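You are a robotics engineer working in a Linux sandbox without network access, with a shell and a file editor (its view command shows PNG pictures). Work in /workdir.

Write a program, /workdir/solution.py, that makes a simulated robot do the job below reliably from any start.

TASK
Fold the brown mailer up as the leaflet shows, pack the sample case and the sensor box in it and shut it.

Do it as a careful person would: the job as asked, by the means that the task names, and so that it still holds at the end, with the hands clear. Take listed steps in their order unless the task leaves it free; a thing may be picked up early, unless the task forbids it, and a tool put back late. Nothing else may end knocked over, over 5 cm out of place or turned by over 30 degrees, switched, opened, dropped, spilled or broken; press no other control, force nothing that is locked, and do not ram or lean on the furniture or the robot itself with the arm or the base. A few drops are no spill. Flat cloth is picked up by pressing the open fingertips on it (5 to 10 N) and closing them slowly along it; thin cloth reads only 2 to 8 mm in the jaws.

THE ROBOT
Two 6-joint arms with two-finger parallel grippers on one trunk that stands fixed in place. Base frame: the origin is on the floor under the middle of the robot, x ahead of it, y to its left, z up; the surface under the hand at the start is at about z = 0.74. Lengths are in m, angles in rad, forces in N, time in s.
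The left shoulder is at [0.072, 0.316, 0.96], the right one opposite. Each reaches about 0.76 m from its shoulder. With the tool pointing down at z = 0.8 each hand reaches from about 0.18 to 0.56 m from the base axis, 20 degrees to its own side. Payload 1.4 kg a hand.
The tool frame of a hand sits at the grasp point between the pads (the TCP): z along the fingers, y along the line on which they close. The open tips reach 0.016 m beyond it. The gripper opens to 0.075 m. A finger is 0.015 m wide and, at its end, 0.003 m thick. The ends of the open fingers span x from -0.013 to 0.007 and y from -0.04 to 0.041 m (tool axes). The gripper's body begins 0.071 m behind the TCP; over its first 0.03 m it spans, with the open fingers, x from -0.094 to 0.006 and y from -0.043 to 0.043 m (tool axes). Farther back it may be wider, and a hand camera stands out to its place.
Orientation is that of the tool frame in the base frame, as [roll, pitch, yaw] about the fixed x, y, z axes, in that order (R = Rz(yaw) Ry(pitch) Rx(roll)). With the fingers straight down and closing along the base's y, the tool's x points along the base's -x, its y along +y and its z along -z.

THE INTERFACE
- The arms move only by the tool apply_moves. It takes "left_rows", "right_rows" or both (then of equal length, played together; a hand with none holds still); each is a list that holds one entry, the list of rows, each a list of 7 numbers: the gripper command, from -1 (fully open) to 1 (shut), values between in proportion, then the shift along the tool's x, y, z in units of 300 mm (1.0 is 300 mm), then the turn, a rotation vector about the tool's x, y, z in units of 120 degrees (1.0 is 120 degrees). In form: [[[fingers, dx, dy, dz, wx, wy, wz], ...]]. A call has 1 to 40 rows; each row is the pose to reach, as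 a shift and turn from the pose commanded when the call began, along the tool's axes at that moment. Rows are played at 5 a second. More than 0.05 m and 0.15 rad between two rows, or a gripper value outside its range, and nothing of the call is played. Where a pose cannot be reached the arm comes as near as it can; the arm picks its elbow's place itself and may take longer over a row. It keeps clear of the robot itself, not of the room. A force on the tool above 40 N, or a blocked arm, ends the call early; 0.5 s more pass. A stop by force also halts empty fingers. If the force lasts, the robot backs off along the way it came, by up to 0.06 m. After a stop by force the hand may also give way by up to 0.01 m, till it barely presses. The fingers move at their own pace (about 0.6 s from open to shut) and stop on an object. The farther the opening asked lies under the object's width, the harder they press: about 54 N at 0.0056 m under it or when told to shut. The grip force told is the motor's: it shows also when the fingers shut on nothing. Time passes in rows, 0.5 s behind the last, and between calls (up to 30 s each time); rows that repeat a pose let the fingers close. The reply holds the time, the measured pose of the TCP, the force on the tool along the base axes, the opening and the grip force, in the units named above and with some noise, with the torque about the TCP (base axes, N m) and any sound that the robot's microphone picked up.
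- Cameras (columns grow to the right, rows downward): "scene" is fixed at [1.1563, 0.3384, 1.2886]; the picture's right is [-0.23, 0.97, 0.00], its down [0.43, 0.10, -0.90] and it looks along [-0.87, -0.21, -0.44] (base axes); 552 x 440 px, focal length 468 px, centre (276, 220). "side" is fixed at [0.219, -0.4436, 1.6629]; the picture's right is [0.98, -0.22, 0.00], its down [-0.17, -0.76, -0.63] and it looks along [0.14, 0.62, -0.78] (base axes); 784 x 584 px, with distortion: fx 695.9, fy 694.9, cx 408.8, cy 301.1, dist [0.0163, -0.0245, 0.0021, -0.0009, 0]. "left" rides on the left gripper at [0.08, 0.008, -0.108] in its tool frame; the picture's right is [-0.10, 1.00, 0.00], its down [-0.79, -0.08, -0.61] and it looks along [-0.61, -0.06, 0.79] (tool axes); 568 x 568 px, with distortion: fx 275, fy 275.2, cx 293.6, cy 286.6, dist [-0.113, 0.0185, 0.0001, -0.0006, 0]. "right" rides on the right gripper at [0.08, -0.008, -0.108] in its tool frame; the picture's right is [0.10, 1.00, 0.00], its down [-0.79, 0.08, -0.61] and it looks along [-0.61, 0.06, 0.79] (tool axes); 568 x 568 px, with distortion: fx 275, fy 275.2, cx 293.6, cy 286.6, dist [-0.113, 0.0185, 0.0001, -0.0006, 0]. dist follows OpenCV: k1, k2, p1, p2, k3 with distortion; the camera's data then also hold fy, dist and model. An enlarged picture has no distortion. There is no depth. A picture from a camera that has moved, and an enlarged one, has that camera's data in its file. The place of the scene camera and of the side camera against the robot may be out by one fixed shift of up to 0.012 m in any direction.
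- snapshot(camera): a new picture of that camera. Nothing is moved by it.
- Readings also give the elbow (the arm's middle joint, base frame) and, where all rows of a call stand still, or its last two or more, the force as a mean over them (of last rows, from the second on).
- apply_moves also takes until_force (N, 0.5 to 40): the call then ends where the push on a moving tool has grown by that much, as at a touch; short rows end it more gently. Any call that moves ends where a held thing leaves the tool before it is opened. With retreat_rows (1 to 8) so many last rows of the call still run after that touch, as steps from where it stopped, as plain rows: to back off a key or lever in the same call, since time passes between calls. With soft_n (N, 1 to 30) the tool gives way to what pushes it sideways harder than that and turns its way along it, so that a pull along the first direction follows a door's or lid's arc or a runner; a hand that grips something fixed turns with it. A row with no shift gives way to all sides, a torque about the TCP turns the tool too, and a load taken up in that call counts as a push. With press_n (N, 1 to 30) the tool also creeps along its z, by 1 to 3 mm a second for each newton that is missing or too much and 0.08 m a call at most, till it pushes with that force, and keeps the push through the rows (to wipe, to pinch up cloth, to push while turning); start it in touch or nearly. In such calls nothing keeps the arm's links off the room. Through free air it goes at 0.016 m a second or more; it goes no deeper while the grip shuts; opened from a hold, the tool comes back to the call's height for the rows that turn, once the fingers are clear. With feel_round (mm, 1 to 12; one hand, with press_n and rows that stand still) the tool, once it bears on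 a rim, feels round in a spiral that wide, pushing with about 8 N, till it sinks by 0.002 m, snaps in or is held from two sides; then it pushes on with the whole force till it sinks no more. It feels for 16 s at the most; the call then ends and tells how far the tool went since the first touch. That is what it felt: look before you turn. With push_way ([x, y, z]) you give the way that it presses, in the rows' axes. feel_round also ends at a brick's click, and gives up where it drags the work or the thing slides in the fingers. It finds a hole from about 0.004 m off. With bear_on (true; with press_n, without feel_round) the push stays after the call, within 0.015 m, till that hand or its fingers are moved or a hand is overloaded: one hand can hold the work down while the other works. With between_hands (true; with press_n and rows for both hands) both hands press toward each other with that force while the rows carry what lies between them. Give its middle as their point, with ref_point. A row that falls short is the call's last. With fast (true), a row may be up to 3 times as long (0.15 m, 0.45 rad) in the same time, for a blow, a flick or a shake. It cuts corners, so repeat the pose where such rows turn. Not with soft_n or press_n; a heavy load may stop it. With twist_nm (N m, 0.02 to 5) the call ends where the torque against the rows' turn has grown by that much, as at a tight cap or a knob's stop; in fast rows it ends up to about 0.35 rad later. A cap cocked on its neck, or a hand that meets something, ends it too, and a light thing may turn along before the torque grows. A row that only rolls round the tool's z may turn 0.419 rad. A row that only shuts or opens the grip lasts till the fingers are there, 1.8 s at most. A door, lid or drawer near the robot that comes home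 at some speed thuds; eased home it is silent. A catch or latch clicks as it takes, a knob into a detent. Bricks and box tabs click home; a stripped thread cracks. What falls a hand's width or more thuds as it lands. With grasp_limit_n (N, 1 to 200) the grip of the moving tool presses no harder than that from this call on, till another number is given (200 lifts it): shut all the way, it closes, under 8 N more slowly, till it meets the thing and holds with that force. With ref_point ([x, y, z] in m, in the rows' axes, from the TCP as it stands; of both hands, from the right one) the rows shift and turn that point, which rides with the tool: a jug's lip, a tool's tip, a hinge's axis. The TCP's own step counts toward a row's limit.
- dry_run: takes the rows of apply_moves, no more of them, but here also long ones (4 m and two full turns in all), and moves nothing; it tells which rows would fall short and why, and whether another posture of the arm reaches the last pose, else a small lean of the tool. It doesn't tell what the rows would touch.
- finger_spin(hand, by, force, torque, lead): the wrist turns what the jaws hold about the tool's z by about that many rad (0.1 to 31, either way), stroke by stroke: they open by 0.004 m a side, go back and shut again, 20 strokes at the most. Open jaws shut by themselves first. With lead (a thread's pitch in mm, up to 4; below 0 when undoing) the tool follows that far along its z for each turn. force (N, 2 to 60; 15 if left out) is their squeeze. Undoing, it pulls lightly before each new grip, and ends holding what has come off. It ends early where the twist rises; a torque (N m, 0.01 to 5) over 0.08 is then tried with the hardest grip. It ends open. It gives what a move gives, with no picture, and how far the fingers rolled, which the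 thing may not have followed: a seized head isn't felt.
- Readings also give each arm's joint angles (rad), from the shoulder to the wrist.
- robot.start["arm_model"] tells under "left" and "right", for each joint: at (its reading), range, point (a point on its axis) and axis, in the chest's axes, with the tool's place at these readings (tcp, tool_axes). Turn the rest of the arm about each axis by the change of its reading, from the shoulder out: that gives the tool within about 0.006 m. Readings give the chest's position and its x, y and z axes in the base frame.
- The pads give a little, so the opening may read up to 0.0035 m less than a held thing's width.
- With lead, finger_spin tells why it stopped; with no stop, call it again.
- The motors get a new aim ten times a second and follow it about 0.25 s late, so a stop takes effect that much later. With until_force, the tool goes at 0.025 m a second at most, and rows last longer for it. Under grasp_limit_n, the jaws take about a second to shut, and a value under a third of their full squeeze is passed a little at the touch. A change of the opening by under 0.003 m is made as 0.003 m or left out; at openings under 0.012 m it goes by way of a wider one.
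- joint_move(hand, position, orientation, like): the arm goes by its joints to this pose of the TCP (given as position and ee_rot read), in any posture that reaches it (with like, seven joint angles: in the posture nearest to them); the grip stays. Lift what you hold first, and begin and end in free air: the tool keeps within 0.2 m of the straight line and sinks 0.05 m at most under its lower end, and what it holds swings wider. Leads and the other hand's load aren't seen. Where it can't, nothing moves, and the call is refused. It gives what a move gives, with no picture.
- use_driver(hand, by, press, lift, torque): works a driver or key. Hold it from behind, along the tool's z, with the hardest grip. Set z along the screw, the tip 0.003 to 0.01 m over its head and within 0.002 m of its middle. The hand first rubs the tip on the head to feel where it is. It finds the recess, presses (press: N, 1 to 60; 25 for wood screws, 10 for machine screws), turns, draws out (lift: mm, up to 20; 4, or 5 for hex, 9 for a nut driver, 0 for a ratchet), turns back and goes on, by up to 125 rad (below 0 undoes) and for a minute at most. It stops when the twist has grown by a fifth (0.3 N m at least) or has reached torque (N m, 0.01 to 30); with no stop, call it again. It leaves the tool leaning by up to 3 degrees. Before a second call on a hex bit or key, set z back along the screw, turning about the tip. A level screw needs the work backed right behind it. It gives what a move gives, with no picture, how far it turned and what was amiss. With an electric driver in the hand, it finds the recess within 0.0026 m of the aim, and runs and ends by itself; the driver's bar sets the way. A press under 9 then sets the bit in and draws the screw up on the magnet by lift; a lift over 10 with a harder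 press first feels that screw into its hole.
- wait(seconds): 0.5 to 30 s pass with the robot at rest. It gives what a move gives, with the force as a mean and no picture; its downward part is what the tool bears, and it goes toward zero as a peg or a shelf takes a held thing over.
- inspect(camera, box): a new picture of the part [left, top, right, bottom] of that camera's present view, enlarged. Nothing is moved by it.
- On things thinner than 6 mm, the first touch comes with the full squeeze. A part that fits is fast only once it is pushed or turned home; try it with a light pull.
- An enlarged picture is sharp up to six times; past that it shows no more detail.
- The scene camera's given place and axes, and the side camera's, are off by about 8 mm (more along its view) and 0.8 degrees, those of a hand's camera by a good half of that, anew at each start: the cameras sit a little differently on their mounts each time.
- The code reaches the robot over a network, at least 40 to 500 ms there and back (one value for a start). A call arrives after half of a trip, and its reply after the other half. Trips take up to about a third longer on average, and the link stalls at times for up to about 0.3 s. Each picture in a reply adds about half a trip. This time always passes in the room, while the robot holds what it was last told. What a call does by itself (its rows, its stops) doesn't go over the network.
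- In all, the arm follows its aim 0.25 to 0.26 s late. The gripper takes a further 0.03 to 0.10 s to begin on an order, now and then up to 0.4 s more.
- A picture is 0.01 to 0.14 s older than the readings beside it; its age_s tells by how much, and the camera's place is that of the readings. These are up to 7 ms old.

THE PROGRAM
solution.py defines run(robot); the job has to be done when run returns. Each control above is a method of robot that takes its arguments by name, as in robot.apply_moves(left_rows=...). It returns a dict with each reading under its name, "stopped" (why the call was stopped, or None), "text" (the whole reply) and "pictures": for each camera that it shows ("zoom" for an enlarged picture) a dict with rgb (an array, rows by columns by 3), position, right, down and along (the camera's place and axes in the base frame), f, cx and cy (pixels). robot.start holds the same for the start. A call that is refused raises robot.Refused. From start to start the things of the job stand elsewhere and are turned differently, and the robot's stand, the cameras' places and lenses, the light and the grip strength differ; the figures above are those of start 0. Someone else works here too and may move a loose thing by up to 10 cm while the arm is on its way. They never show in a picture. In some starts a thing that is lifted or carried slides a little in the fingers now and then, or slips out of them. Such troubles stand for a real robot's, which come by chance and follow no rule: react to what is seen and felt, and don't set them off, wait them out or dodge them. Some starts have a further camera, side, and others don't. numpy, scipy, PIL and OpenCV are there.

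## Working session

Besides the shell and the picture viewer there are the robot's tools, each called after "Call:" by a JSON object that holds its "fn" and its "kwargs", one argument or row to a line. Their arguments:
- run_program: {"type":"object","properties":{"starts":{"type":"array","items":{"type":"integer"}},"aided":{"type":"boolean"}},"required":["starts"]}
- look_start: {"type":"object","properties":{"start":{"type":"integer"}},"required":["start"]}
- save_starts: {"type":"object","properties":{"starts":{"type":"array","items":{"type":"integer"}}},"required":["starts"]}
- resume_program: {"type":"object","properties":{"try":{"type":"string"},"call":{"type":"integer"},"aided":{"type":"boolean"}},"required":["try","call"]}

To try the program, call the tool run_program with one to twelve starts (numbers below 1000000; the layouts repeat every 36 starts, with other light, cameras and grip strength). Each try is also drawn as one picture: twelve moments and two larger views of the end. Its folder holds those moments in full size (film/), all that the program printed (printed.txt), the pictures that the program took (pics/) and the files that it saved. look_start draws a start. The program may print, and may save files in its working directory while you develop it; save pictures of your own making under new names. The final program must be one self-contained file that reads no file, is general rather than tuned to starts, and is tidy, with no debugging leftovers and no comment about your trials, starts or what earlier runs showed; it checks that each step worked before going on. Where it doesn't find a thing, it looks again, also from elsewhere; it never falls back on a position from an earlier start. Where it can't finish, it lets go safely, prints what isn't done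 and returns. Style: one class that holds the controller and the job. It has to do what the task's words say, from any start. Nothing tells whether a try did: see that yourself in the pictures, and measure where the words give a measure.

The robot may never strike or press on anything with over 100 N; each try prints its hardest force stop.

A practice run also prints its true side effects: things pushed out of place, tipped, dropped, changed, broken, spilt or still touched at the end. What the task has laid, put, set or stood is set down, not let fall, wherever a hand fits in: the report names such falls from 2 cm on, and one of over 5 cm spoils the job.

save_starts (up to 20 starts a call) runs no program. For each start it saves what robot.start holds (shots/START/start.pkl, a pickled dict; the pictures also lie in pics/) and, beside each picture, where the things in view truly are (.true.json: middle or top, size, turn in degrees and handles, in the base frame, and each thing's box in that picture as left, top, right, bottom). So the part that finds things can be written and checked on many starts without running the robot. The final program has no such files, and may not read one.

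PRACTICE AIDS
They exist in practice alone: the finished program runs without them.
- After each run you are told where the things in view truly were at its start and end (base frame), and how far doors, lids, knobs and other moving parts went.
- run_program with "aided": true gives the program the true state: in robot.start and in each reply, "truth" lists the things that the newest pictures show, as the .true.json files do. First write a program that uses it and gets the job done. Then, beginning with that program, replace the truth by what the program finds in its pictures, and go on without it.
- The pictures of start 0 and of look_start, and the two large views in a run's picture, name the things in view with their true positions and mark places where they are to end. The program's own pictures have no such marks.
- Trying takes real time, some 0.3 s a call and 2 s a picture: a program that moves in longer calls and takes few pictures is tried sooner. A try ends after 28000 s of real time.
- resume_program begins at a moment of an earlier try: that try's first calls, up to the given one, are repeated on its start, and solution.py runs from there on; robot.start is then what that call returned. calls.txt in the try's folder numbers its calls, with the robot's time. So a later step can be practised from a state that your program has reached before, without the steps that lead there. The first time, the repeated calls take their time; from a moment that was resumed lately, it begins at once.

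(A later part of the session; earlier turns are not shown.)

Call:
{"fn": "run_program", "kwargs": {
  "starts": [263,264,265,266,267,268,269,270,271,272,273,274]
}}

```text
start 263: the program ran to its end; ended at 949 s after 404 calls; force stops 0; side effects: none; picture: runs/170_start263/film.png
truly, at the start (base frame, m): brown mailer middle [0.374, 0.139, 0.741], turned -111.0 degrees; sample case middle [0.532, 0.398, 0.749], turned -174.0 degrees; brown mailer inside top [0.377, 0.138, 0.743], turned -111.0 degrees; sensor box middle [0.441, -0.214, 0.75], turned 60.0 degrees; brown mailer left front ear middle [0.33, 0.3, 0.741], turned to -0.0 degrees (shut 90.0, open 0.0); brown mailer left inner wall middle [0.449, 0.338, 0.741], turned to 0.0 degrees (shut 90.0, open 0.0); brown mailer left wall top middle [0.437, 0.305, 0.741], turned to 0.0 degrees (shut 90.0, open 0.0); brown mailer left outer wall middle [0.424, 0.271, 0.741], turned to 0.0 degrees (shut 90.0, open 0.0); brown mailer front wall middle [0.281, 0.175, 0.741], turned to 0.0 degrees (shut 90.0, open 0.0); brown mailer right inner wall middle [0.298, -0.059, 0.741], turned to 0.0 degrees (shut 90.0, open 0.0)
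truly, at the end (base frame, m): brown mailer middle [0.401, -0.007, 0.741], turned -89.0 degrees; sample case middle [0.381, -0.013, 0.752], turned 90.0 degrees; brown mailer inside top [0.405, -0.007, 0.743], turned -89.0 degrees; sensor box middle [0.437, -0.019, 0.753], turned -88.0 degrees; brown mailer right wall top middle [0.404, -0.112, 0.806], turned to 93.0 degrees (shut 90.0, open 0.0); brown mailer left wall top middle [0.399, 0.098, 0.806], turned to 93.0 degrees (shut 90.0, open 0.0); brown mailer right outer wall middle [0.404, -0.115, 0.774], turned to 89.6 degrees (shut 90.0, open 0.0); brown mailer right front ear middle [0.367, -0.113, 0.773], turned to 89.6 degrees (shut 90.0, open 0.0); brown mailer right lid wing middle [0.403, -0.104, 0.78], turned to 89.1 degrees (shut 90.0, open 0.0); brown mailer right inner wall middle [0.404, -0.108, 0.774], turned to 86.4 degrees (shut 90.0, open 0.0); brown mailer right back ear middle [0.44, -0.111, 0.772], turned to 89.6 degrees (shut 90.0, open 0.0); brown mailer left outer wall middle [0.399, 0.102, 0.774], turned to 89.6 degrees (shut 90.0, open 0.0); brown mailer left front ear middle [0.362, 0.097, 0.773], turned to 89.6 degrees (shut 90.0, open 0.0); brown mailer left lid wing middle [0.399, 0.091, 0.78], turned to 89.1 degrees (shut 90.0, open 0.0); brown mailer left inner wall middle [0.399, 0.095, 0.774], turned to 86.4 degrees (shut 90.0, open 0.0); brown mailer left back ear middle [0.435, 0.099, 0.772], turned to 89.6 degrees (shut 90.0, open 0.0)
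truly, parts that move: brown mailer left front ear turns from 90 (shut) to 0 (open) degrees: -0 at the start, -0 to 130.8 on the way, 89.6 at the end; brown mailer left inner wall turns from 90 (shut) to 0 (open) degrees: 0 at the start, 0 to 110.3 on the way, 86.4 at the end; brown mailer left wall top turns from 90 (shut) to 0 (open) degrees: 0 at the start, 0 to 98.7 on the way, 93 at the end; brown mailer left outer wall turns from 90 (shut) to 0 (open) degrees: 0 at the start, 0 to 108.6 on the way, 89.6 at the end; brown mailer front wall turns from 90 (shut) to 0 (open) degrees: 0 at the start, 0 to 92 on the way, 89.2 at the end; brown mailer right inner wall turns from 90 (shut) to 0 (open) degrees: 0 at the start, 0 to 110.8 on the way, 86.4 at the end; brown mailer right back ear turns from 90 (shut) to 0 (open) degrees: 0 at the start, 0 to 131.1 on the way, 89.6 at the end; brown mailer right wall top turns from 90 (shut) to 0 (open) degrees: 0 at the start, -0.1 to 98.3 on the way, 93 at the end
The mailer is folded, packed and shut.

start 264: the program ran to its end; ended at 999 s after 399 calls; force stops 0; side effects: none; picture: runs/170_start264/film.png
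truly, at the start (base frame, m): brown mailer middle [0.394, 0.183, 0.741], turned -57.0 degrees; sample case middle [0.486, 0.523, 0.749], turned -7.0 degrees; brown mailer inside top [0.397, 0.186, 0.743], turned -57.0 degrees; sensor box middle [0.362, -0.11, 0.75], turned 92.0 degrees; brown mailer right front ear middle [0.386, 0.017, 0.741], turned to -0.0 degrees (shut 90.0, open 0.0); brown mailer front wall middle [0.311, 0.129, 0.741], turned to 0.0 degrees (shut 90.0, open 0.0); brown mailer right outer wall middle [0.471, 0.066, 0.741], turned to 0.0 degrees (shut 90.0, open 0.0); brown mailer right wall top middle [0.491, 0.036, 0.741], turned to 0.0 degrees (shut 90.0, open 0.0); brown mailer left inner wall middle [0.277, 0.361, 0.741], turned to 0.0 degrees (shut 90.0, open 0.0); brown mailer right inner wall middle [0.51, 0.006, 0.741], turned to 0.0 degrees (shut 90.0, open 0.0); brown mailer left front ear middle [0.238, 0.242, 0.741], turned to -0.0 degrees (shut 90.0, open 0.0); brown mailer left wall top middle [0.297, 0.331, 0.741], turned to 0.0 degrees (shut 90.0, open 0.0); brown mailer left outer wall middle [0.316, 0.301, 0.741], turned to 0.0 degrees (shut 90.0, open 0.0); brown mailer right back ear middle [0.55, 0.124, 0.741], turned to 0.0 degrees (shut 90.0, open 0.0); brown mailer left back ear middle [0.401, 0.35, 0.741], turned to 0.0 degrees (shut 90.0, open 0.0); brown mailer back wall middle [0.477, 0.238, 0.741], turned to -0.0 degrees (shut 90.0, open 0.0)
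truly, at the end (base frame, m): brown mailer middle [0.396, -0.007, 0.741], turned -88.0 degrees; sample case middle [0.38, -0.018, 0.752], turned -88.0 degrees; brown mailer inside top [0.4, -0.007, 0.743], turned -88.0 degrees; sensor box middle [0.433, -0.018, 0.753], turned -88.0 degrees; brown mailer right wall top middle [0.4, -0.112, 0.806], turned to 93.1 degrees (shut 90.0, open 0.0); brown mailer left wall top middle [0.392, 0.098, 0.806], turned to 93.1 degrees (shut 90.0, open 0.0); brown mailer right outer wall middle [0.4, -0.116, 0.774], turned to 89.6 degrees (shut 90.0, open 0.0); brown mailer right front ear middle [0.363, -0.113, 0.773], turned to 89.6 degrees (shut 90.0, open 0.0); brown mailer right lid wing middle [0.399, -0.104, 0.78], turned to 89.1 degrees (shut 90.0, open 0.0); brown mailer right inner wall middle [0.399, -0.108, 0.774], turned to 86.2 degrees (shut 90.0, open 0.0); brown mailer left outer wall middle [0.392, 0.101, 0.774], turned to 89.6 degrees (shut 90.0, open 0.0); brown mailer right back ear middle [0.435, -0.111, 0.772], turned to 89.6 degrees (shut 90.0, open 0.0); brown mailer left lid wing middle [0.392, 0.09, 0.78], turned to 89.1 degrees (shut 90.0, open 0.0); brown mailer left front ear middle [0.355, 0.097, 0.773], turned to 89.6 degrees (shut 90.0, open 0.0); brown mailer left inner wall middle [0.392, 0.094, 0.774], turned to 86.3 degrees (shut 90.0, open 0.0); brown mailer left back ear middle [0.428, 0.099, 0.772], turned to 89.6 degrees (shut 90.0, open 0.0)
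truly, parts that move: brown mailer right front ear turns from 90 (shut) to 0 (open) degrees: -0 at the start, -0 to 127.8 on the way, 89.6 at the end; brown mailer front wall turns from 90 (shut) to 0 (open) degrees: 0 at the start, -0.2 to 92 on the way, 89.2 at the end; brown mailer right outer wall turns from 90 (shut) to 0 (open) degrees: 0 at the start, 0 to 109.9 on the way, 89.6 at the end; brown mailer right wall top turns from 90 (shut) to 0 (open) degrees: 0 at the start, 0 to 99.9 on the way, 93.1 at the end; brown mailer left inner wall turns from 90 (shut) to 0 (open) degrees: 0 at the start, 0 to 107.7 on the way, 86.3 at the end; brown mailer right inner wall turns from 90 (shut) to 0 (open) degrees: 0 at the start, 0 to 110.1 on the way, 86.2 at the end; brown mailer left front ear turns from 90 (shut) to 0 (open) degrees: -0 at the start, -0 to 130.2 on the way, 89.6 at the end; brown mailer left wall top turns from 90 (shut) to 0 (open) degrees: 0 at the start, 0 to 100 on the way, 93.1 at the end
The mailer is folded, packed and shut.

start 265: the program ran to its end; ended at 949 s after 422 calls; force stops 0; side effects: none; picture: runs/170_start265/film.png
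truly, at the start (base frame, m): brown mailer middle [0.413, 0.074, 0.741], turned -113.0 degrees; sample case middle [0.65, 0.413, 0.749], turned -91.0 degrees; brown mailer inside top [0.417, 0.073, 0.743], turned -113.0 degrees; sensor box middle [0.486, -0.326, 0.75], turned 124.0 degrees; brown mailer right inner wall middle [0.33, -0.121, 0.741], turned to 0.0 degrees (shut 90.0, open 0.0); brown mailer right wall top middle [0.344, -0.089, 0.741], turned to 0.0 degrees (shut 90.0, open 0.0); brown mailer right outer wall middle [0.358, -0.055, 0.741], turned to 0.0 degrees (shut 90.0, open 0.0); brown mailer right front ear middle [0.27, -0.012, 0.741], turned to -0.0 degrees (shut 90.0, open 0.0); brown mailer right back ear middle [0.45, -0.088, 0.741], turned to 0.0 degrees (shut 90.0, open 0.0); brown mailer front wall middle [0.322, 0.113, 0.741], turned to 0.0 degrees (shut 90.0, open 0.0); brown mailer right lid wing middle [0.548, -0.115, 0.741], turned to 0.0 degrees (shut 90.0, open 0.0); brown mailer back wall middle [0.504, 0.036, 0.741], turned to -0.0 degrees (shut 90.0, open 0.0); brown mailer lid middle [0.594, -0.002, 0.741], turned to -0.0 degrees (shut 90.0, open 0.0); brown mailer left front ear middle [0.376, 0.237, 0.741], turned to -0.0 degrees (shut 90.0, open 0.0); brown mailer left outer wall middle [0.468, 0.204, 0.741], turned to 0.0 degrees (shut 90.0, open 0.0); brown mailer left back ear middle [0.556, 0.16, 0.741], turned to 0.0 degrees (shut 90.0, open 0.0)
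truly, at the end (base frame, m): brown mailer middle [0.402, -0.006, 0.741], turned -87.0 degrees; sample case middle [0.387, -0.009, 0.752], turned 95.0 degrees; brown mailer inside top [0.406, -0.005, 0.743], turned -87.0 degrees; sensor box middle [0.44, -0.011, 0.753], turned -85.0 degrees; brown mailer right wall top middle [0.407, -0.111, 0.806], turned to 93.1 degrees (shut 90.0, open 0.0); brown mailer left wall top middle [0.398, 0.1, 0.806], turned to 92.9 degrees (shut 90.0, open 0.0); brown mailer right outer wall middle [0.407, -0.114, 0.774], turned to 89.6 degrees (shut 90.0, open 0.0); brown mailer right front ear middle [0.37, -0.112, 0.773], turned to 89.6 degrees (shut 90.0, open 0.0); brown mailer left outer wall middle [0.397, 0.103, 0.774], turned to 89.6 degrees (shut 90.0, open 0.0); brown mailer right lid wing middle [0.407, -0.103, 0.78], turned to 89.1 degrees (shut 90.0, open 0.0); brown mailer right inner wall middle [0.407, -0.107, 0.774], turned to 86.3 degrees (shut 90.0, open 0.0); brown mailer left front ear middle [0.361, 0.098, 0.773], turned to 89.6 degrees (shut 90.0, open 0.0); brown mailer left lid wing middle [0.398, 0.092, 0.78], turned to 89.1 degrees (shut 90.0, open 0.0); brown mailer left inner wall middle [0.398, 0.096, 0.774], turned to 86.4 degrees (shut 90.0, open 0.0); brown mailer right back ear middle [0.443, -0.109, 0.772], turned to 89.6 degrees (shut 90.0, open 0.0); brown mailer left back ear middle [0.433, 0.101, 0.772], turned to 89.6 degrees (shut 90.0, open 0.0)
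truly, parts that move: brown mailer right inner wall turns from 90 (shut) to 0 (open) degrees: 0 at the start, 0 to 111.6 on the way, 86.3 at the end; brown mailer right wall top turns from 90 (shut) to 0 (open) degrees: 0 at the start, 0 to 97.8 on the way, 93.1 at the end; brown mailer right outer wall turns from 90 (shut) to 0 (open) degrees: 0 at the start, 0 to 109.9 on the way, 89.6 at the end; brown mailer right front ear turns from 90 (shut) to 0 (open) degrees: -0 at the start, -0 to 130.8 on the way, 89.6 at the end; brown mailer right back ear turns from 90 (shut) to 0 (open) degrees: 0 at the start, 0 to 127.7 on the way, 89.6 at the end; brown mailer front wall turns from 90 (shut) to 0 (open) degrees: 0 at the start, -0.1 to 92 on the way, 89.2 at the end; brown mailer right lid wing turns from 90 (shut) to 0 (open) degrees: 0 at the start, -3.4 to 93.9 on the way, 89.1 at the end; brown mailer back wall turns from 90 (shut) to 0 (open) degrees: -0 at the start, -0 to 92 on the way, 91.2 at the end
The mailer is folded, packed and shut.

start 266: the program ran to its end; ended at 862 s after 396 calls; force stops 0; side effects: none; picture: runs/170_start266/film.png
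truly, at the start (base frame, m): brown mailer middle [0.366, 0.078, 0.741], turned -94.0 degrees; sample case middle [0.484, 0.337, 0.749], turned -36.0 degrees; brown mailer inside top [0.37, 0.078, 0.743], turned -94.0 degrees; sensor box middle [0.458, -0.275, 0.75], turned -55.0 degrees; brown mailer right wall top middle [0.352, -0.098, 0.741], turned to 0.0 degrees (shut 90.0, open 0.0); brown mailer right outer wall middle [0.355, -0.062, 0.741], turned to 0.0 degrees (shut 90.0, open 0.0); brown mailer right inner wall middle [0.349, -0.133, 0.741], turned to 0.0 degrees (shut 90.0, open 0.0); brown mailer right front ear middle [0.258, -0.049, 0.741], turned to -0.0 degrees (shut 90.0, open 0.0); brown mailer right back ear middle [0.453, -0.063, 0.741], turned to 0.0 degrees (shut 90.0, open 0.0); brown mailer front wall middle [0.267, 0.086, 0.741], turned to 0.0 degrees (shut 90.0, open 0.0); brown mailer back wall middle [0.465, 0.071, 0.741], turned to -0.0 degrees (shut 90.0, open 0.0); brown mailer right lid wing middle [0.554, -0.058, 0.741], turned to 0.0 degrees (shut 90.0, open 0.0); brown mailer left inner wall middle [0.382, 0.29, 0.741], turned to 0.0 degrees (shut 90.0, open 0.0); brown mailer lid middle [0.562, 0.063, 0.741], turned to -0.0 degrees (shut 90.0, open 0.0); brown mailer left wall top middle [0.379, 0.255, 0.741], turned to 0.0 degrees (shut 90.0, open 0.0); brown mailer left front ear middle [0.278, 0.22, 0.741], turned to -0.0 degrees (shut 90.0, open 0.0)
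truly, at the end (base frame, m): brown mailer middle [0.4, -0.002, 0.741], turned -86.0 degrees; sample case middle [0.386, -0.008, 0.752], turned -85.0 degrees; brown mailer inside top [0.404, -0.002, 0.743], turned -86.0 degrees; sensor box middle [0.439, -0.009, 0.753], turned 94.0 degrees; brown mailer right wall top middle [0.407, -0.107, 0.806], turned to 93.6 degrees (shut 90.0, open 0.0); brown mailer left wall top middle [0.393, 0.103, 0.806], turned to 93.0 degrees (shut 90.0, open 0.0); brown mailer right front ear middle [0.37, -0.11, 0.773], turned to 89.6 degrees (shut 90.0, open 0.0); brown mailer right outer wall middle [0.407, -0.11, 0.774], turned to 89.6 degrees (shut 90.0, open 0.0); brown mailer left outer wall middle [0.393, 0.106, 0.774], turned to 89.6 degrees (shut 90.0, open 0.0); brown mailer right lid wing middle [0.406, -0.099, 0.78], turned to 89.1 degrees (shut 90.0, open 0.0); brown mailer right inner wall middle [0.407, -0.103, 0.774], turned to 85.8 degrees (shut 90.0, open 0.0); brown mailer left lid wing middle [0.393, 0.095, 0.78], turned to 89.1 degrees (shut 90.0, open 0.0); brown mailer left front ear middle [0.356, 0.1, 0.773], turned to 89.6 degrees (shut 90.0, open 0.0); brown mailer left inner wall middle [0.393, 0.099, 0.774], turned to 86.4 degrees (shut 90.0, open 0.0); brown mailer left back ear middle [0.429, 0.105, 0.772], turned to 89.6 degrees (shut 90.0, open 0.0); brown mailer right back ear middle [0.443, -0.105, 0.772], turned to 89.6 degrees (shut 90.0, open 0.0)
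truly, parts that move: brown mailer right wall top turns from 90 (shut) to 0 (open) degrees: 0 at the start, 0 to 99.4 on the way, 93.6 at the end; brown mailer right outer wall turns from 90 (shut) to 0 (open) degrees: 0 at the start, 0 to 109.6 on the way, 89.6 at the end; brown mailer right inner wall turns from 90 (shut) to 0 (open) degrees: 0 at the start, 0 to 104.3 on the way, 85.8 at the end; brown mailer right front ear turns from 90 (shut) to 0 (open) degrees: -0 at the start, -0 to 132.5 on the way, 89.6 at the end; brown mailer right back ear turns from 90 (shut) to 0 (open) degrees: 0 at the start, 0 to 129.3 on the way, 89.6 at the end; brown mailer front wall turns from 90 (shut) to 0 (open) degrees: 0 at the start, 0 to 92 on the way, 89.2 at the end; brown mailer back wall turns from 90 (shut) to 0 (open) degrees: -0 at the start, -0 to 92 on the way, 91.2 at the end; brown mailer right lid wing turns from 90 (shut) to 0 (open) degrees: 0 at the start, 0 to 93.5 on the way, 89.1 at the end
The mailer is folded, packed and shut.

start 267: the program ran to its end; ended at 869 s after 412 calls; force stops 0; side effects: none; picture: runs/170_start267/film.png
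truly, at the start (base frame, m): brown mailer middle [0.351, -0.065, 0.741], turned -79.0 degrees; sample case middle [0.529, 0.374, 0.749], turned -117.0 degrees; brown mailer inside top [0.355, -0.065, 0.743], turned -79.0 degrees; sensor box middle [0.582, -0.263, 0.75], turned 125.0 degrees; brown mailer right inner wall middle [0.392, -0.273, 0.741], turned to 0.0 degrees (shut 90.0, open 0.0); brown mailer right wall top middle [0.385, -0.239, 0.741], turned to 0.0 degrees (shut 90.0, open 0.0); brown mailer right front ear middle [0.281, -0.217, 0.741], turned to -0.0 degrees (shut 90.0, open 0.0); brown mailer right outer wall middle [0.378, -0.204, 0.741], turned to 0.0 degrees (shut 90.0, open 0.0); brown mailer left inner wall middle [0.309, 0.143, 0.741], turned to 0.0 degrees (shut 90.0, open 0.0); brown mailer right back ear middle [0.473, -0.179, 0.741], turned to 0.0 degrees (shut 90.0, open 0.0)
truly, at the end (base frame, m): brown mailer middle [0.4, -0.009, 0.741], turned -85.0 degrees; sample case middle [0.385, -0.014, 0.752], turned 95.0 degrees; brown mailer inside top [0.404, -0.009, 0.743], turned -85.0 degrees; sensor box middle [0.438, -0.019, 0.753], turned -84.0 degrees; brown mailer right wall top middle [0.408, -0.114, 0.806], turned to 93.1 degrees (shut 90.0, open 0.0); brown mailer left wall top middle [0.391, 0.096, 0.806], turned to 93.0 degrees (shut 90.0, open 0.0); brown mailer right outer wall middle [0.408, -0.117, 0.774], turned to 89.6 degrees (shut 90.0, open 0.0); brown mailer right front ear middle [0.371, -0.117, 0.773], turned to 89.6 degrees (shut 90.0, open 0.0); brown mailer right lid wing middle [0.407, -0.106, 0.78], turned to 89.1 degrees (shut 90.0, open 0.0); brown mailer right inner wall middle [0.408, -0.11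, 0.774], turned to 86.2 degrees (shut 90.0, open 0.0); brown mailer left outer wall middle [0.391, 0.099, 0.774], turned to 89.6 degrees (shut 90.0, open 0.0); brown mailer left lid wing middle [0.392, 0.088, 0.78], turned to 89.1 degrees (shut 90.0, open 0.0); brown mailer right back ear middle [0.444, -0.111, 0.772], turned to 89.6 degrees (shut 90.0, open 0.0); brown mailer left front ear middle [0.355, 0.093, 0.773], turned to 89.6 degrees (shut 90.0, open 0.0); brown mailer left inner wall middle [0.392, 0.092, 0.774], turned to 86.4 degrees (shut 90.0, open 0.0); brown mailer left back ear middle [0.427, 0.098, 0.772], turned to 89.6 degrees (shut 90.0, open 0.0)
truly, parts that move: brown mailer right inner wall turns from 90 (shut) to 0 (open) degrees: 0 at the start, 0 to 106.7 on the way, 86.2 at the end; brown mailer right wall top turns from 90 (shut) to 0 (open) degrees: 0 at the start, 0 to 99.3 on the way, 93.1 at the end; brown mailer right front ear turns from 90 (shut) to 0 (open) degrees: -0 at the start, -0 to 132.1 on the way, 89.6 at the end; brown mailer right outer wall turns from 90 (shut) to 0 (open) degrees: 0 at the start, 0 to 109.6 on the way, 89.6 at the end; brown mailer left inner wall turns from 90 (shut) to 0 (open) degrees: 0 at the start, 0 to 107.2 on the way, 86.4 at the end; brown mailer right back ear turns from 90 (shut) to 0 (open) degrees: 0 at the start, 0 to 130.1 on the way, 89.6 at the end; brown mailer front wall turns from 90 (shut) to 0 (open) degrees: 0 at the start, 0 to 92 on the way, 89.2 at the end; brown mailer right lid wing turns from 90 (shut) to 0 (open) degrees: 0 at the start, 0 to 95.9 on the way, 89.1 at the end
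The mailer is folded, packed and shut.

start 268: the program ran to its end; ended at 943 s after 397 calls; force stops 0; side effects: none; picture: runs/170_start268/film.png
truly, at the start (base frame, m): brown mailer middle [0.299, 0.048, 0.741], turned -110.0 degrees; sample case middle [0.491, 0.4, 0.749], turned -96.0 degrees; brown mailer inside top [0.302, 0.046, 0.743], turned -110.0 degrees; sensor box middle [0.321, -0.29, 0.75], turned 92.0 degrees; brown mailer right outer wall middle [0.25, -0.084, 0.741], turned to 0.0 degrees (shut 90.0, open 0.0); brown mailer right wall top middle [0.237, -0.118, 0.741], turned to 0.0 degrees (shut 90.0, open 0.0); brown mailer right back ear middle [0.343, -0.113, 0.741], turned to 0.0 degrees (shut 90.0, open 0.0); brown mailer right front ear middle [0.16, -0.044, 0.741], turned to -0.0 degrees (shut 90.0, open 0.0); brown mailer right inner wall middle [0.225, -0.151, 0.741], turned to 0.0 degrees (shut 90.0, open 0.0); brown mailer back wall middle [0.392, 0.013, 0.741], turned to -0.0 degrees (shut 90.0, open 0.0); brown mailer front wall middle [0.206, 0.082, 0.741], turned to 0.0 degrees (shut 90.0, open 0.0); brown mailer right lid wing middle [0.442, -0.135, 0.741], turned to 0.0 degrees (shut 90.0, open 0.0); brown mailer lid middle [0.483, -0.021, 0.741], turned to -0.0 degrees (shut 90.0, open 0.0); brown mailer left outer wall middle [0.348, 0.18, 0.741], turned to 0.0 degrees (shut 90.0, open 0.0); brown mailer left back ear middle [0.437, 0.14, 0.741], turned to 0.0 degrees (shut 90.0, open 0.0); brown mailer left front ear middle [0.254, 0.208, 0.741], turned to -0.0 degrees (shut 90.0, open 0.0)
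truly, at the end (base frame, m): brown mailer middle [0.401, -0.006, 0.741], turned -89.0 degrees; sample case middle [0.386, -0.007, 0.752], turned 91.0 degrees; brown mailer inside top [0.405, -0.006, 0.743], turned -89.0 degrees; sensor box middle [0.438, -0.009, 0.753], turned -89.0 degrees; brown mailer right wall top middle [0.402, -0.111, 0.806], turned to 93.0 degrees (shut 90.0, open 0.0); brown mailer left wall top middle [0.399, 0.099, 0.806], turned to 92.9 degrees (shut 90.0, open 0.0); brown mailer right outer wall middle [0.402, -0.114, 0.774], turned to 89.6 degrees (shut 90.0, open 0.0); brown mailer right front ear middle [0.365, -0.111, 0.773], turned to 89.6 degrees (shut 90.0, open 0.0); brown mailer right lid wing middle [0.402, -0.103, 0.78], turned to 89.1 degrees (shut 90.0, open 0.0); brown mailer right inner wall middle [0.402, -0.107, 0.774], turned to 86.4 degrees (shut 90.0, open 0.0); brown mailer left outer wall middle [0.399, 0.103, 0.774], turned to 89.6 degrees (shut 90.0, open 0.0); brown mailer left front ear middle [0.362, 0.099, 0.773], turned to 89.6 degrees (shut 90.0, open 0.0); brown mailer right back ear middle [0.438, -0.111, 0.772], turned to 89.6 degrees (shut 90.0, open 0.0); brown mailer left lid wing middle [0.399, 0.092, 0.78], turned to 89.1 degrees (shut 90.0, open 0.0); brown mailer left inner wall middle [0.399, 0.096, 0.774], turned to 86.4 degrees (shut 90.0, open 0.0); brown mailer left back ear middle [0.435, 0.1, 0.772], turned to 89.6 degrees (shut 90.0, open 0.0)
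truly, parts that move: brown mailer right outer wall turns from 90 (shut) to 0 (open) degrees: 0 at the start, 0 to 109.6 on the way, 89.6 at the end; brown mailer right wall top turns from 90 (shut) to 0 (open) degrees: 0 at the start, 0 to 98 on the way, 93 at the end; brown mailer right back ear turns from 90 (shut) to 0 (open) degrees: 0 at the start, 0 to 130.7 on the way, 89.6 at the end; brown mailer right front ear turns from 90 (shut) to 0 (open) degrees: -0 at the start, -0 to 131.8 on the way, 89.6 at the end; brown mailer right inner wall turns from 90 (shut) to 0 (open) degrees: 0 at the start, 0 to 110.8 on the way, 86.4 at the end; brown mailer back wall turns from 90 (shut) to 0 (open) degrees: -0 at the start, -0 to 92 on the way, 91.2 at the end; brown mailer front wall turns from 90 (shut) to 0 (open) degrees: 0 at the start, -0.3 to 92 on the way, 89.2 at the end; brown mailer right lid wing turns from 90 (shut) to 0 (open) degrees: 0 at the start, -0.8 to 92.9 on the way, 89.1 at the end
The mailer is folded, packed and shut.

start 269: the program ran to its end; ended at 1131 s after 494 calls; force stops 0; side effects: none; picture: runs/170_start269/film.png
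truly, at the start (base frame, m): brown mailer middle [0.388, 0.045, 0.741], turned -79.0 degrees; sample case middle [0.531, 0.441, 0.749], turned 135.0 degrees; brown mailer inside top [0.392, 0.046, 0.743], turned -79.0 degrees; sensor box middle [0.612, -0.17, 0.75], turned -129.0 degrees; brown mailer right inner wall middle [0.429, -0.163, 0.741], turned to 0.0 degrees (shut 90.0, open 0.0); brown mailer right front ear middle [0.318, -0.106, 0.741], turned to -0.0 degrees (shut 90.0, open 0.0); brown mailer right wall top middle [0.422, -0.129, 0.741], turned to 0.0 degrees (shut 90.0, open 0.0); brown mailer left inner wall middle [0.348, 0.253, 0.741], turned to 0.0 degrees (shut 90.0, open 0.0); brown mailer right outer wall middle [0.415, -0.093, 0.741], turned to 0.0 degrees (shut 90.0, open 0.0); brown mailer left wall top middle [0.355, 0.219, 0.741], turned to 0.0 degrees (shut 90.0, open 0.0); brown mailer left outer wall middle [0.361, 0.183, 0.741], turned to 0.0 degrees (shut 90.0, open 0.0)
truly, at the end (base frame, m): brown mailer middle [0.379, -0.025, 0.742], turned -87.0 degrees; sample case middle [0.531, 0.441, 0.749], turned 135.0 degrees; brown mailer inside top [0.383, -0.025, 0.743], turned -87.0 degrees; sensor box middle [0.46, -0.375, 0.75], turned -149.0 degrees; brown mailer right inner wall middle [0.39, -0.207, 0.813], turned to 9.8 degrees (shut 90.0, open 0.0); brown mailer left inner wall middle [0.368, 0.158, 0.813], turned to 8.8 degrees (shut 90.0, open 0.0); brown mailer right wall top middle [0.389, -0.186, 0.785], turned to 4.4 degrees (shut 90.0, open 0.0); brown mailer left wall top middle [0.369, 0.136, 0.785], turned to 2.8 degrees (shut 90.0, open 0.0); brown mailer right front ear middle [0.319, -0.145, 0.783],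 turned to 66.6 degrees (shut 90.0, open 0.0); brown mailer right outer wall middle [0.387, -0.158, 0.762], turned to 39.3 degrees (shut 90.0, open 0.0); brown mailer right back ear middle [0.459, -0.138, 0.782], turned to 65.2 degrees (shut 90.0, open 0.0); brown mailer right lid wing middle [0.553, -0.136, 0.826], turned to 0.0 degrees (shut 90.0, open 0.0); brown mailer left outer wall middle [0.371, 0.108, 0.762], turned to 39.7 degrees (shut 90.0, open 0.0); brown mailer left back ear middle [0.444, 0.098, 0.782], turned to 63.7 degrees (shut 90.0, open 0.0); brown mailer left front ear middle [0.305, 0.088, 0.783], turned to 66.4 degrees (shut 90.0, open 0.0); brown mailer left lid wing middle [0.538, 0.106, 0.826], turned to -0.2 degrees (shut 90.0, open 0.0)
truly, parts that move: brown mailer right inner wall turns from 90 (shut) to 0 (open) degrees: 0 at the start, 0 to 26.2 on the way, 9.8 at the end; brown mailer right front ear turns from 90 (shut) to 0 (open) degrees: -0 at the start, -0 to 132 on the way, 66.6 at the end; brown mailer right wall top turns from 90 (shut) to 0 (open) degrees: 0 at the start, 0 to 18 on the way, 4.4 at the end; brown mailer left inner wall turns from 90 (shut) to 0 (open) degrees: 0 at the start, 0 to 27 on the way, 8.8 at the end; brown mailer right outer wall turns from 90 (shut) to 0 (open) degrees: 0 at the start, 0 to 109.4 on the way, 39.3 at the end; brown mailer left wall top turns from 90 (shut) to 0 (open) degrees: 0 at the start, 0 to 17.2 on the way, 2.8 at the end; brown mailer left outer wall turns from 90 (shut) to 0 (open) degrees: 0 at the start, 0 to 110.8 on the way, 39.7 at the end; brown mailer right back ear turns from 90 (shut) to 0 (open) degrees: 0 at the start, 0 to 128.7 on the way, 65.2 at the end
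Trying again to fold the mailer up: the mailer is not where it was.
Trying again to fold the mailer up: the back wall does not stay up.
Trying again to fold the mailer up: the back wall does not stay up.
Trying again to fold the mailer up: the back wall does not stay up.
Trying again to fold the mailer up: a hand met something: it gave way.
Stopped: a hand met something: it gave way. Still to do: fold the mailer up, pack the things, shut the lid.

start 270: the program ran to its end; ended at 865 s after 387 calls; force stops 0; side effects: none; picture: runs/170_start270/film.png
truly, at the start (base frame, m): brown mailer middle [0.331, 0.129, 0.741], turned -68.0 degrees; sample case middle [0.454, 0.472, 0.749], turned -155.0 degrees; brown mailer inside top [0.335, 0.13, 0.743], turned -68.0 degrees; sensor box middle [0.295, -0.271, 0.75], turned -157.0 degrees; brown mailer left inner wall middle [0.251, 0.325, 0.741], turned to 0.0 degrees (shut 90.0, open 0.0); brown mailer left wall top middle [0.264, 0.292, 0.741], turned to 0.0 degrees (shut 90.0, open 0.0); brown mailer left outer wall middle [0.278, 0.259, 0.741], turned to 0.0 degrees (shut 90.0, open 0.0); brown mailer right inner wall middle [0.412, -0.067, 0.741], turned to 0.0 degrees (shut 90.0, open 0.0); brown mailer left back ear middle [0.37, 0.291, 0.741], turned to 0.0 degrees (shut 90.0, open 0.0); brown mailer right front ear middle [0.292, -0.033, 0.741], turned to -0.0 degrees (shut 90.0, open 0.0); brown mailer left front ear middle [0.19, 0.216, 0.741], turned to -0.0 degrees (shut 90.0, open 0.0); brown mailer right wall top middle [0.398, -0.035, 0.741], turned to 0.0 degrees (shut 90.0, open 0.0); brown mailer left lid wing middle [0.468, 0.316, 0.741], turned to 0.0 degrees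 (shut 90.0, open 0.0); brown mailer right outer wall middle [0.385, -0.002, 0.741], turned to 0.0 degrees (shut 90.0, open 0.0)
truly, at the end (base frame, m): brown mailer middle [0.399, -0.006, 0.741], turned -87.0 degrees; sample case middle [0.381, -0.009, 0.752], turned 99.0 degrees; brown mailer inside top [0.403, -0.006, 0.743], turned -87.0 degrees; sensor box middle [0.438, -0.009, 0.753], turned -85.0 degrees; brown mailer right wall top middle [0.405, -0.111, 0.806], turned to 93.1 degrees (shut 90.0, open 0.0); brown mailer left wall top middle [0.393, 0.099, 0.806], turned to 93.0 degrees (shut 90.0, open 0.0); brown mailer right outer wall middle [0.405, -0.115, 0.774], turned to 89.6 degrees (shut 90.0, open 0.0); brown mailer right lid wing middle [0.404, -0.104, 0.78], turned to 89.1 degrees (shut 90.0, open 0.0); brown mailer right inner wall middle [0.405, -0.108, 0.774], turned to 86.3 degrees (shut 90.0, open 0.0); brown mailer left outer wall middle [0.392, 0.102, 0.774], turned to 89.6 degrees (shut 90.0, open 0.0); brown mailer right back ear middle [0.441, -0.109, 0.772], turned to 89.6 degrees (shut 90.0, open 0.0); brown mailer left lid wing middle [0.393, 0.091, 0.78], turned to 89.1 degrees (shut 90.0, open 0.0); brown mailer left front ear middle [0.356, 0.096, 0.773], turned to 89.6 degrees (shut 90.0, open 0.0); brown mailer left inner wall middle [0.393, 0.095, 0.774], turned to 86.4 degrees (shut 90.0, open 0.0); brown mailer left back ear middle [0.428, 0.101, 0.772], turned to 89.6 degrees (shut 90.0, open 0.0); brown mailer lid middle [0.399, -0.006, 0.804], turned to 90.9 degrees (shut 90.0, open 0.0)
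truly, parts that move: brown mailer left inner wall turns from 90 (shut) to 0 (open) degrees: 0 at the start, 0 to 106.2 on the way, 86.4 at the end; brown mailer left wall top turns from 90 (shut) to 0 (open) degrees: 0 at the start, 0 to 99.5 on the way, 93 at the end; brown mailer left outer wall turns from 90 (shut) to 0 (open) degrees: 0 at the start, 0 to 109.8 on the way, 89.6 at the end; brown mailer right inner wall turns from 90 (shut) to 0 (open) degrees: 0 at the start, 0 to 110.4 on the way, 86.3 at the end; brown mailer left back ear turns from 90 (shut) to 0 (open) degrees: 0 at the start, 0 to 130.7 on the way, 89.6 at the end; brown mailer right front ear turns from 90 (shut) to 0 (open) degrees: -0 at the start, -0 to 132.7 on the way, 89.6 at the end; brown mailer left front ear turns from 90 (shut) to 0 (open) degrees: -0 at the start, -0 to 134.1 on the way, 89.6 at the end; brown mailer right wall top turns from 90 (shut) to 0 (open) degrees: 0 at the start, 0 to 99.3 on the way, 93.1 at the end
The mailer is folded, packed and shut.

start 271: the program ran to its end; ended at 860 s after 388 calls; force stops 0; side effects: none; picture: runs/170_start271/film.png
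truly, at the start (base frame, m): brown mailer middle [0.351, 0.023, 0.741], turned -67.0 degrees; sample case middle [0.51, 0.386, 0.749], turned -137.0 degrees; brown mailer inside top [0.355, 0.024, 0.743], turned -67.0 degrees; sensor box middle [0.375, -0.35, 0.75], turned 68.0 degrees; brown mailer left outer wall middle [0.295, 0.152, 0.741], turned to 0.0 degrees (shut 90.0, open 0.0); brown mailer left wall top middle [0.281, 0.185, 0.741], turned to 0.0 degrees (shut 90.0, open 0.0); brown mailer right front ear middle [0.316, -0.14, 0.741], turned to -0.0 degrees (shut 90.0, open 0.0); brown mailer left inner wall middle [0.267, 0.217, 0.741], turned to 0.0 degrees (shut 90.0, open 0.0); brown mailer left back ear middle [0.387, 0.185, 0.741], turned to 0.0 degrees (shut 90.0, open 0.0); brown mailer left front ear middle [0.208, 0.108, 0.741], turned to -0.0 degrees (shut 90.0, open 0.0); brown mailer right outer wall middle [0.408, -0.107, 0.741], turned to 0.0 degrees (shut 90.0, open 0.0); brown mailer right wall top middle [0.422, -0.139, 0.741], turned to 0.0 degrees (shut 90.0, open 0.0); brown mailer front wall middle [0.261, -0.016, 0.741], turned to 0.0 degrees (shut 90.0, open 0.0); brown mailer right inner wall middle [0.436, -0.172, 0.741], turned to 0.0 degrees (shut 90.0, open 0.0); brown mailer back wall middle [0.442, 0.062, 0.741], turned to -0.0 degrees (shut 90.0, open 0.0); brown mailer left lid wing middle [0.485, 0.213, 0.741], turned to 0.0 degrees (shut 90.0, open 0.0)
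truly, at the end (base frame, m): brown mailer middle [0.399, -0.004, 0.741], turned -88.0 degrees; sample case middle [0.38, -0.006, 0.752], turned 93.0 degrees; brown mailer inside top [0.403, -0.004, 0.743], turned -88.0 degrees; sensor box middle [0.434, -0.01, 0.753], turned -87.0 degrees; brown mailer right wall top middle [0.402, -0.109, 0.806], turned to 93.1 degrees (shut 90.0, open 0.0); brown mailer left wall top middle [0.395, 0.101, 0.806], turned to 92.9 degrees (shut 90.0, open 0.0); brown mailer right outer wall middle [0.403, -0.113, 0.774], turned to 89.6 degrees (shut 90.0, open 0.0); brown mailer right front ear middle [0.365, -0.11, 0.773], turned to 89.6 degrees (shut 90.0, open 0.0); brown mailer right lid wing middle [0.402, -0.101, 0.78], turned to 89.1 degrees (shut 90.0, open 0.0); brown mailer right inner wall middle [0.402, -0.105, 0.774], turned to 86.3 degrees (shut 90.0, open 0.0); brown mailer left outer wall middle [0.395, 0.104, 0.774], turned to 89.6 degrees (shut 90.0, open 0.0); brown mailer left lid wing middle [0.395, 0.093, 0.78], turned to 89.1 degrees (shut 90.0, open 0.0); brown mailer left front ear middle [0.358, 0.1, 0.773], turned to 89.6 degrees (shut 90.0, open 0.0); brown mailer right back ear middle [0.438, -0.108, 0.772], turned to 89.6 degrees (shut 90.0, open 0.0); brown mailer left inner wall middle [0.395, 0.097, 0.774], turned to 86.5 degrees (shut 90.0, open 0.0); brown mailer left back ear middle [0.431, 0.102, 0.772], turned to 89.6 degrees (shut 90.0, open 0.0)
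truly, parts that move: brown mailer left outer wall turns from 90 (shut) to 0 (open) degrees: 0 at the start, 0 to 111.7 on the way, 89.6 at the end; brown mailer left wall top turns from 90 (shut) to 0 (open) degrees: 0 at the start, 0 to 99.7 on the way, 92.9 at the end; brown mailer right front ear turns from 90 (shut) to 0 (open) degrees: -0 at the start, -0 to 131.2 on the way, 89.6 at the end; brown mailer left inner wall turns from 90 (shut) to 0 (open) degrees: 0 at the start, 0 to 111.2 on the way, 86.5 at the end; brown mailer left back ear turns from 90 (shut) to 0 (open) degrees: 0 at the start, 0 to 130.9 on the way, 89.6 at the end; brown mailer left front ear turns from 90 (shut) to 0 (open) degrees: -0 at the start, -0 to 133.5 on the way, 89.6 at the end; brown mailer right outer wall turns from 90 (shut) to 0 (open) degrees: 0 at the start, 0 to 110 on the way, 89.6 at the end; brown mailer right wall top turns from 90 (shut) to 0 (open) degrees: 0 at the start, 0 to 98.8 on the way, 93.1 at the end
The mailer is folded, packed and shut.

start 272: the program ran to its end; ended at 886 s after 381 calls; force stops 0; side effects: none; picture: runs/170_start272/film.png
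truly, at the start (base frame, m): brown mailer middle [0.319, 0.089, 0.741], turned -106.0 degrees; sample case middle [0.253, 0.493, 0.749], turned 40.0 degrees; brown mailer inside top [0.322, 0.088, 0.743], turned -106.0 degrees; sensor box middle [0.411, -0.365, 0.75], turned 54.0 degrees; brown mailer left outer wall middle [0.357, 0.225, 0.741], turned to 0.0 degrees (shut 90.0, open 0.0); brown mailer left wall top middle [0.367, 0.26, 0.741], turned to 0.0 degrees (shut 90.0, open 0.0); brown mailer left front ear middle [0.261, 0.246, 0.741], turned to -0.0 degrees (shut 90.0, open 0.0); brown mailer left inner wall middle [0.377, 0.294, 0.741], turned to 0.0 degrees (shut 90.0, open 0.0); brown mailer left back ear middle [0.449, 0.192, 0.741], turned to 0.0 degrees (shut 90.0, open 0.0); brown mailer front wall middle [0.224, 0.116, 0.741], turned to 0.0 degrees (shut 90.0, open 0.0); brown mailer back wall middle [0.414, 0.062, 0.741], turned to -0.0 degrees (shut 90.0, open 0.0); brown mailer left lid wing middle [0.542, 0.152, 0.741], turned to 0.0 degrees (shut 90.0, open 0.0); brown mailer lid middle [0.508, 0.036, 0.741], turned to -0.0 degrees (shut 90.0, open 0.0); brown mailer right outer wall middle [0.28, -0.046, 0.741], turned to 0.0 degrees (shut 90.0, open 0.0); brown mailer right front ear middle [0.188, -0.014, 0.741], turned to -0.0 degrees (shut 90.0, open 0.0); brown mailer right back ear middle [0.376, -0.067, 0.741], turned to 0.0 degrees (shut 90.0, open 0.0)
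truly, at the end (base frame, m): brown mailer middle [0.4, -0.005, 0.741], turned -88.0 degrees; sample case middle [0.385, 0.005, 0.752], turned -84.0 degrees; brown mailer inside top [0.404, -0.005, 0.743], turned -88.0 degrees; sensor box middle [0.439, 0.0, 0.753], turned -86.0 degrees; brown mailer right wall top middle [0.404, -0.11, 0.806], turned to 93.0 degrees (shut 90.0, open 0.0); brown mailer left wall top middle [0.397, 0.1, 0.806], turned to 92.9 degrees (shut 90.0, open 0.0); brown mailer right outer wall middle [0.404, -0.113, 0.774], turned to 89.6 degrees (shut 90.0, open 0.0); brown mailer right front ear middle [0.367, -0.111, 0.773], turned to 89.6 degrees (shut 90.0, open 0.0); brown mailer right lid wing middle [0.404, -0.102, 0.78], turned to 89.1 degrees (shut 90.0, open 0.0); brown mailer right inner wall middle [0.404, -0.106, 0.774], turned to 86.4 degrees (shut 90.0, open 0.0); brown mailer left outer wall middle [0.396, 0.104, 0.774], turned to 89.6 degrees (shut 90.0, open 0.0); brown mailer right back ear middle [0.44, -0.109, 0.772], turned to 89.6 degrees (shut 90.0, open 0.0); brown mailer left lid wing middle [0.397, 0.092, 0.78], turned to 89.1 degrees (shut 90.0, open 0.0); brown mailer left front ear middle [0.36, 0.099, 0.773], turned to 89.6 degrees (shut 90.0, open 0.0); brown mailer left inner wall middle [0.397, 0.096, 0.774], turned to 86.5 degrees (shut 90.0, open 0.0); brown mailer left back ear middle [0.432, 0.102, 0.772], turned to 89.6 degrees (shut 90.0, open 0.0)
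truly, parts that move: brown mailer left outer wall turns from 90 (shut) to 0 (open) degrees: 0 at the start, 0 to 109.7 on the way, 89.6 at the end; brown mailer left wall top turns from 90 (shut) to 0 (open) degrees: 0 at the start, 0 to 99 on the way, 92.9 at the end; brown mailer left front ear turns from 90 (shut) to 0 (open) degrees: -0 at the start, -0 to 134.1 on the way, 89.6 at the end; brown mailer left inner wall turns from 90 (shut) to 0 (open) degrees: 0 at the start, 0 to 111.4 on the way, 86.5 at the end; brown mailer left back ear turns from 90 (shut) to 0 (open) degrees: 0 at the start, 0 to 129.7 on the way, 89.6 at the end; brown mailer front wall turns from 90 (shut) to 0 (open) degrees: 0 at the start, 0 to 92 on the way, 89.2 at the end; brown mailer back wall turns from 90 (shut) to 0 (open) degrees: -0 at the start, -0 to 91.2 on the way, 91.2 at the end; brown mailer left lid wing turns from 90 (shut) to 0 (open) degrees: 0 at the start, -1.8 to 93.7 on the way, 89.1 at the end
The mailer is folded, packed and shut.

start 273: the program ran to its end; ended at 942 s after 398 calls; force stops 0; side effects: none; picture: runs/170_start273/film.png
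truly, at the start (base frame, m): brown mailer middle [0.345, 0.054, 0.741], turned -127.0 degrees; sample case middle [0.571, 0.337, 0.749], turned -124.0 degrees; brown mailer inside top [0.348, 0.052, 0.743], turned -127.0 degrees; sensor box middle [0.269, -0.27, 0.75], turned 180.0 degrees; brown mailer right wall top middle [0.239, -0.087, 0.741], turned to 0.0 degrees (shut 90.0, open 0.0); brown mailer right outer wall middle [0.26, -0.058, 0.741], turned to 0.0 degrees (shut 90.0, open 0.0); brown mailer right inner wall middle [0.217, -0.115, 0.741], turned to 0.0 degrees (shut 90.0, open 0.0); brown mailer right back ear middle [0.342, -0.112, 0.741], turned to 0.0 degrees (shut 90.0, open 0.0); brown mailer right front ear middle [0.186, 0.005, 0.741], turned to -0.0 degrees (shut 90.0, open 0.0); brown mailer back wall middle [0.424, -0.005, 0.741], turned to -0.0 degrees (shut 90.0, open 0.0); brown mailer right lid wing middle [0.43, -0.162, 0.741], turned to 0.0 degrees (shut 90.0, open 0.0); brown mailer front wall middle [0.266, 0.114, 0.741], turned to 0.0 degrees (shut 90.0, open 0.0); brown mailer lid middle [0.502, -0.064, 0.741], turned to 0.0 degrees (shut 90.0, open 0.0); brown mailer left front ear middle [0.348, 0.221, 0.741], turned to -0.0 degrees (shut 90.0, open 0.0); brown mailer left outer wall middle [0.43, 0.167, 0.741], turned to 0.0 degrees (shut 90.0, open 0.0); brown mailer left back ear middle [0.504, 0.103, 0.741], turned to 0.0 degrees (shut 90.0, open 0.0)
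truly, at the end (base frame, m): brown mailer middle [0.4, -0.005, 0.741], turned -86.0 degrees; sample case middle [0.383, -0.015, 0.752], turned 96.0 degrees; brown mailer inside top [0.404, -0.005, 0.743], turned -86.0 degrees; sensor box middle [0.439, -0.01, 0.753], turned -86.0 degrees; brown mailer right wall top middle [0.407, -0.11, 0.806], turned to 93.2 degrees (shut 90.0, open 0.0); brown mailer left wall top middle [0.393, 0.1, 0.806], turned to 92.9 degrees (shut 90.0, open 0.0); brown mailer right outer wall middle [0.407, -0.113, 0.774], turned to 89.6 degrees (shut 90.0, open 0.0); brown mailer right front ear middle [0.37, -0.112, 0.773], turned to 89.6 degrees (shut 90.0, open 0.0); brown mailer right lid wing middle [0.406, -0.102, 0.78], turned to 89.1 degrees (shut 90.0, open 0.0); brown mailer right inner wall middle [0.407, -0.106, 0.774], turned to 86.1 degrees (shut 90.0, open 0.0); brown mailer left outer wall middle [0.393, 0.103, 0.774], turned to 89.6 degrees (shut 90.0, open 0.0); brown mailer right back ear middle [0.443, -0.107, 0.772], turned to 89.6 degrees (shut 90.0, open 0.0); brown mailer left lid wing middle [0.393, 0.092, 0.78], turned to 89.1 degrees (shut 90.0, open 0.0); brown mailer left inner wall middle [0.393, 0.096, 0.774], turned to 86.4 degrees (shut 90.0, open 0.0); brown mailer left front ear middle [0.356, 0.098, 0.773], turned to 89.6 degrees (shut 90.0, open 0.0); brown mailer left back ear middle [0.429, 0.102, 0.772], turned to 89.6 degrees (shut 90.0, open 0.0)
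truly, parts that move: brown mailer right wall top turns from 90 (shut) to 0 (open) degrees: 0 at the start, 0 to 99 on the way, 93.2 at the end; brown mailer right outer wall turns from 90 (shut) to 0 (open) degrees: 0 at the start, 0 to 110.3 on the way, 89.6 at the end; brown mailer right inner wall turns from 90 (shut) to 0 (open) degrees: 0 at the start, 0 to 110.2 on the way, 86.1 at the end; brown mailer right back ear turns from 90 (shut) to 0 (open) degrees: 0 at the start, 0 to 132 on the way, 89.6 at the end; brown mailer right front ear turns from 90 (shut) to 0 (open) degrees: -0 at the start, -0 to 131.5 on the way, 89.6 at the end; brown mailer back wall turns from 90 (shut) to 0 (open) degrees: -0 at the start, -0 to 92 on the way, 91.2 at the end; brown mailer right lid wing turns from 90 (shut) to 0 (open) degrees: 0 at the start, -0.6 to 94.3 on the way, 89.1 at the end; brown mailer front wall turns from 90 (shut) to 0 (open) degrees: 0 at the start, 0 to 92 on the way, 89.2 at the end
The mailer is folded, packed and shut.

start 274: the program ran to its end; ended at 935 s after 398 calls; force stops 0; side effects: none; picture: runs/170_start274/film.png
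truly, at the start (base frame, m): brown mailer middle [0.394, 0.081, 0.741], turned -70.0 degrees; sample case middle [0.61, 0.527, 0.749], turned 6.0 degrees; brown mailer inside top [0.398, 0.082, 0.743], turned -70.0 degrees; sensor box middle [0.624, -0.143, 0.75], turned 23.0 degrees; brown mailer left wall top middle [0.334, 0.247, 0.741], turned to 0.0 degrees (shut 90.0, open 0.0); brown mailer left inner wall middle [0.322, 0.281, 0.741], turned to 0.0 degrees (shut 90.0, open 0.0); brown mailer left outer wall middle [0.346, 0.214, 0.741], turned to 0.0 degrees (shut 90.0, open 0.0); brown mailer left back ear middle [0.44, 0.241, 0.741], turned to 0.0 degrees (shut 90.0, open 0.0); brown mailer left front ear middle [0.256, 0.175, 0.741], turned to -0.0 degrees (shut 90.0, open 0.0); brown mailer left lid wing middle [0.539, 0.263, 0.741], turned to 0.0 degrees (shut 90.0, open 0.0); brown mailer back wall middle [0.487, 0.115, 0.741], turned to -0.0 degrees (shut 90.0, open 0.0); brown mailer front wall middle [0.301, 0.047, 0.741], turned to 0.0 degrees (shut 90.0, open 0.0); brown mailer lid middle [0.579, 0.148, 0.741], turned to -0.0 degrees (shut 90.0, open 0.0); brown mailer tuck flap middle [0.667, 0.18, 0.741], turned to -0.0 degrees (shut 90.0, open 0.0); brown mailer right outer wall middle [0.442, -0.051, 0.741], turned to 0.0 degrees (shut 90.0, open 0.0); brown mailer right back ear middle [0.532, -0.012, 0.741], turned to 0.0 degrees (shut 90.0, open 0.0)
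truly, at the end (base frame, m): brown mailer middle [0.4, -0.003, 0.741], turned -86.0 degrees; sample case middle [0.387, -0.01, 0.752], turned -86.0 degrees; brown mailer inside top [0.404, -0.003, 0.743], turned -86.0 degrees; sensor box middle [0.439, -0.014, 0.753], turned 95.0 degrees; brown mailer right wall top middle [0.407, -0.108, 0.806], turned to 93.0 degrees (shut 90.0, open 0.0); brown mailer left wall top middle [0.393, 0.102, 0.806], turned to 93.3 degrees (shut 90.0, open 0.0); brown mailer right front ear middle [0.37, -0.111, 0.773], turned to 89.6 degrees (shut 90.0, open 0.0); brown mailer right outer wall middle [0.407, -0.112, 0.774], turned to 89.6 degrees (shut 90.0, open 0.0); brown mailer right lid wing middle [0.406, -0.101, 0.78], turned to 89.1 degrees (shut 90.0, open 0.0); brown mailer left outer wall middle [0.393, 0.105, 0.774], turned to 89.6 degrees (shut 90.0, open 0.0); brown mailer right inner wall middle [0.407, -0.105, 0.774], turned to 86.3 degrees (shut 90.0, open 0.0); brown mailer left lid wing middle [0.393, 0.094, 0.78], turned to 89.1 degrees (shut 90.0, open 0.0); brown mailer left inner wall middle [0.393, 0.098, 0.774], turned to 86.1 degrees (shut 90.0, open 0.0); brown mailer left front ear middle [0.356, 0.099, 0.773], turned to 89.6 degrees (shut 90.0, open 0.0); brown mailer left back ear middle [0.429, 0.104, 0.772], turned to 89.6 degrees (shut 90.0, open 0.0); brown mailer right back ear middle [0.443, -0.106, 0.772], turned to 89.6 degrees (shut 90.0, open 0.0)
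truly, parts that move: brown mailer left wall top turns from 90 (shut) to 0 (open) degrees: 0 at the start, 0 to 99.4 on the way, 93.3 at the end; brown mailer left inner wall turns from 90 (shut) to 0 (open) degrees: 0 at the start, 0 to 107.2 on the way, 86.1 at the end; brown mailer left outer wall turns from 90 (shut) to 0 (open) degrees: 0 at the start, 0 to 109.6 on the way, 89.6 at the end; brown mailer left back ear turns from 90 (shut) to 0 (open) degrees: 0 at the start, 0 to 128.4 on the way, 89.6 at the end; brown mailer left front ear turns from 90 (shut) to 0 (open) degrees: -0 at the start, -0 to 132.1 on the way, 89.6 at the end; brown mailer left lid wing turns from 90 (shut) to 0 (open) degrees: 0 at the start, -0.9 to 93.2 on the way, 89.1 at the end; brown mailer back wall turns from 90 (shut) to 0 (open) degrees: -0 at the start, -0.1 to 92 on the way, 91.2 at the end; brown mailer front wall turns from 90 (shut) to 0 (open) degrees: 0 at the start, 0 to 92 on the way, 89.2 at the end
The mailer is folded, packed and shut.
```

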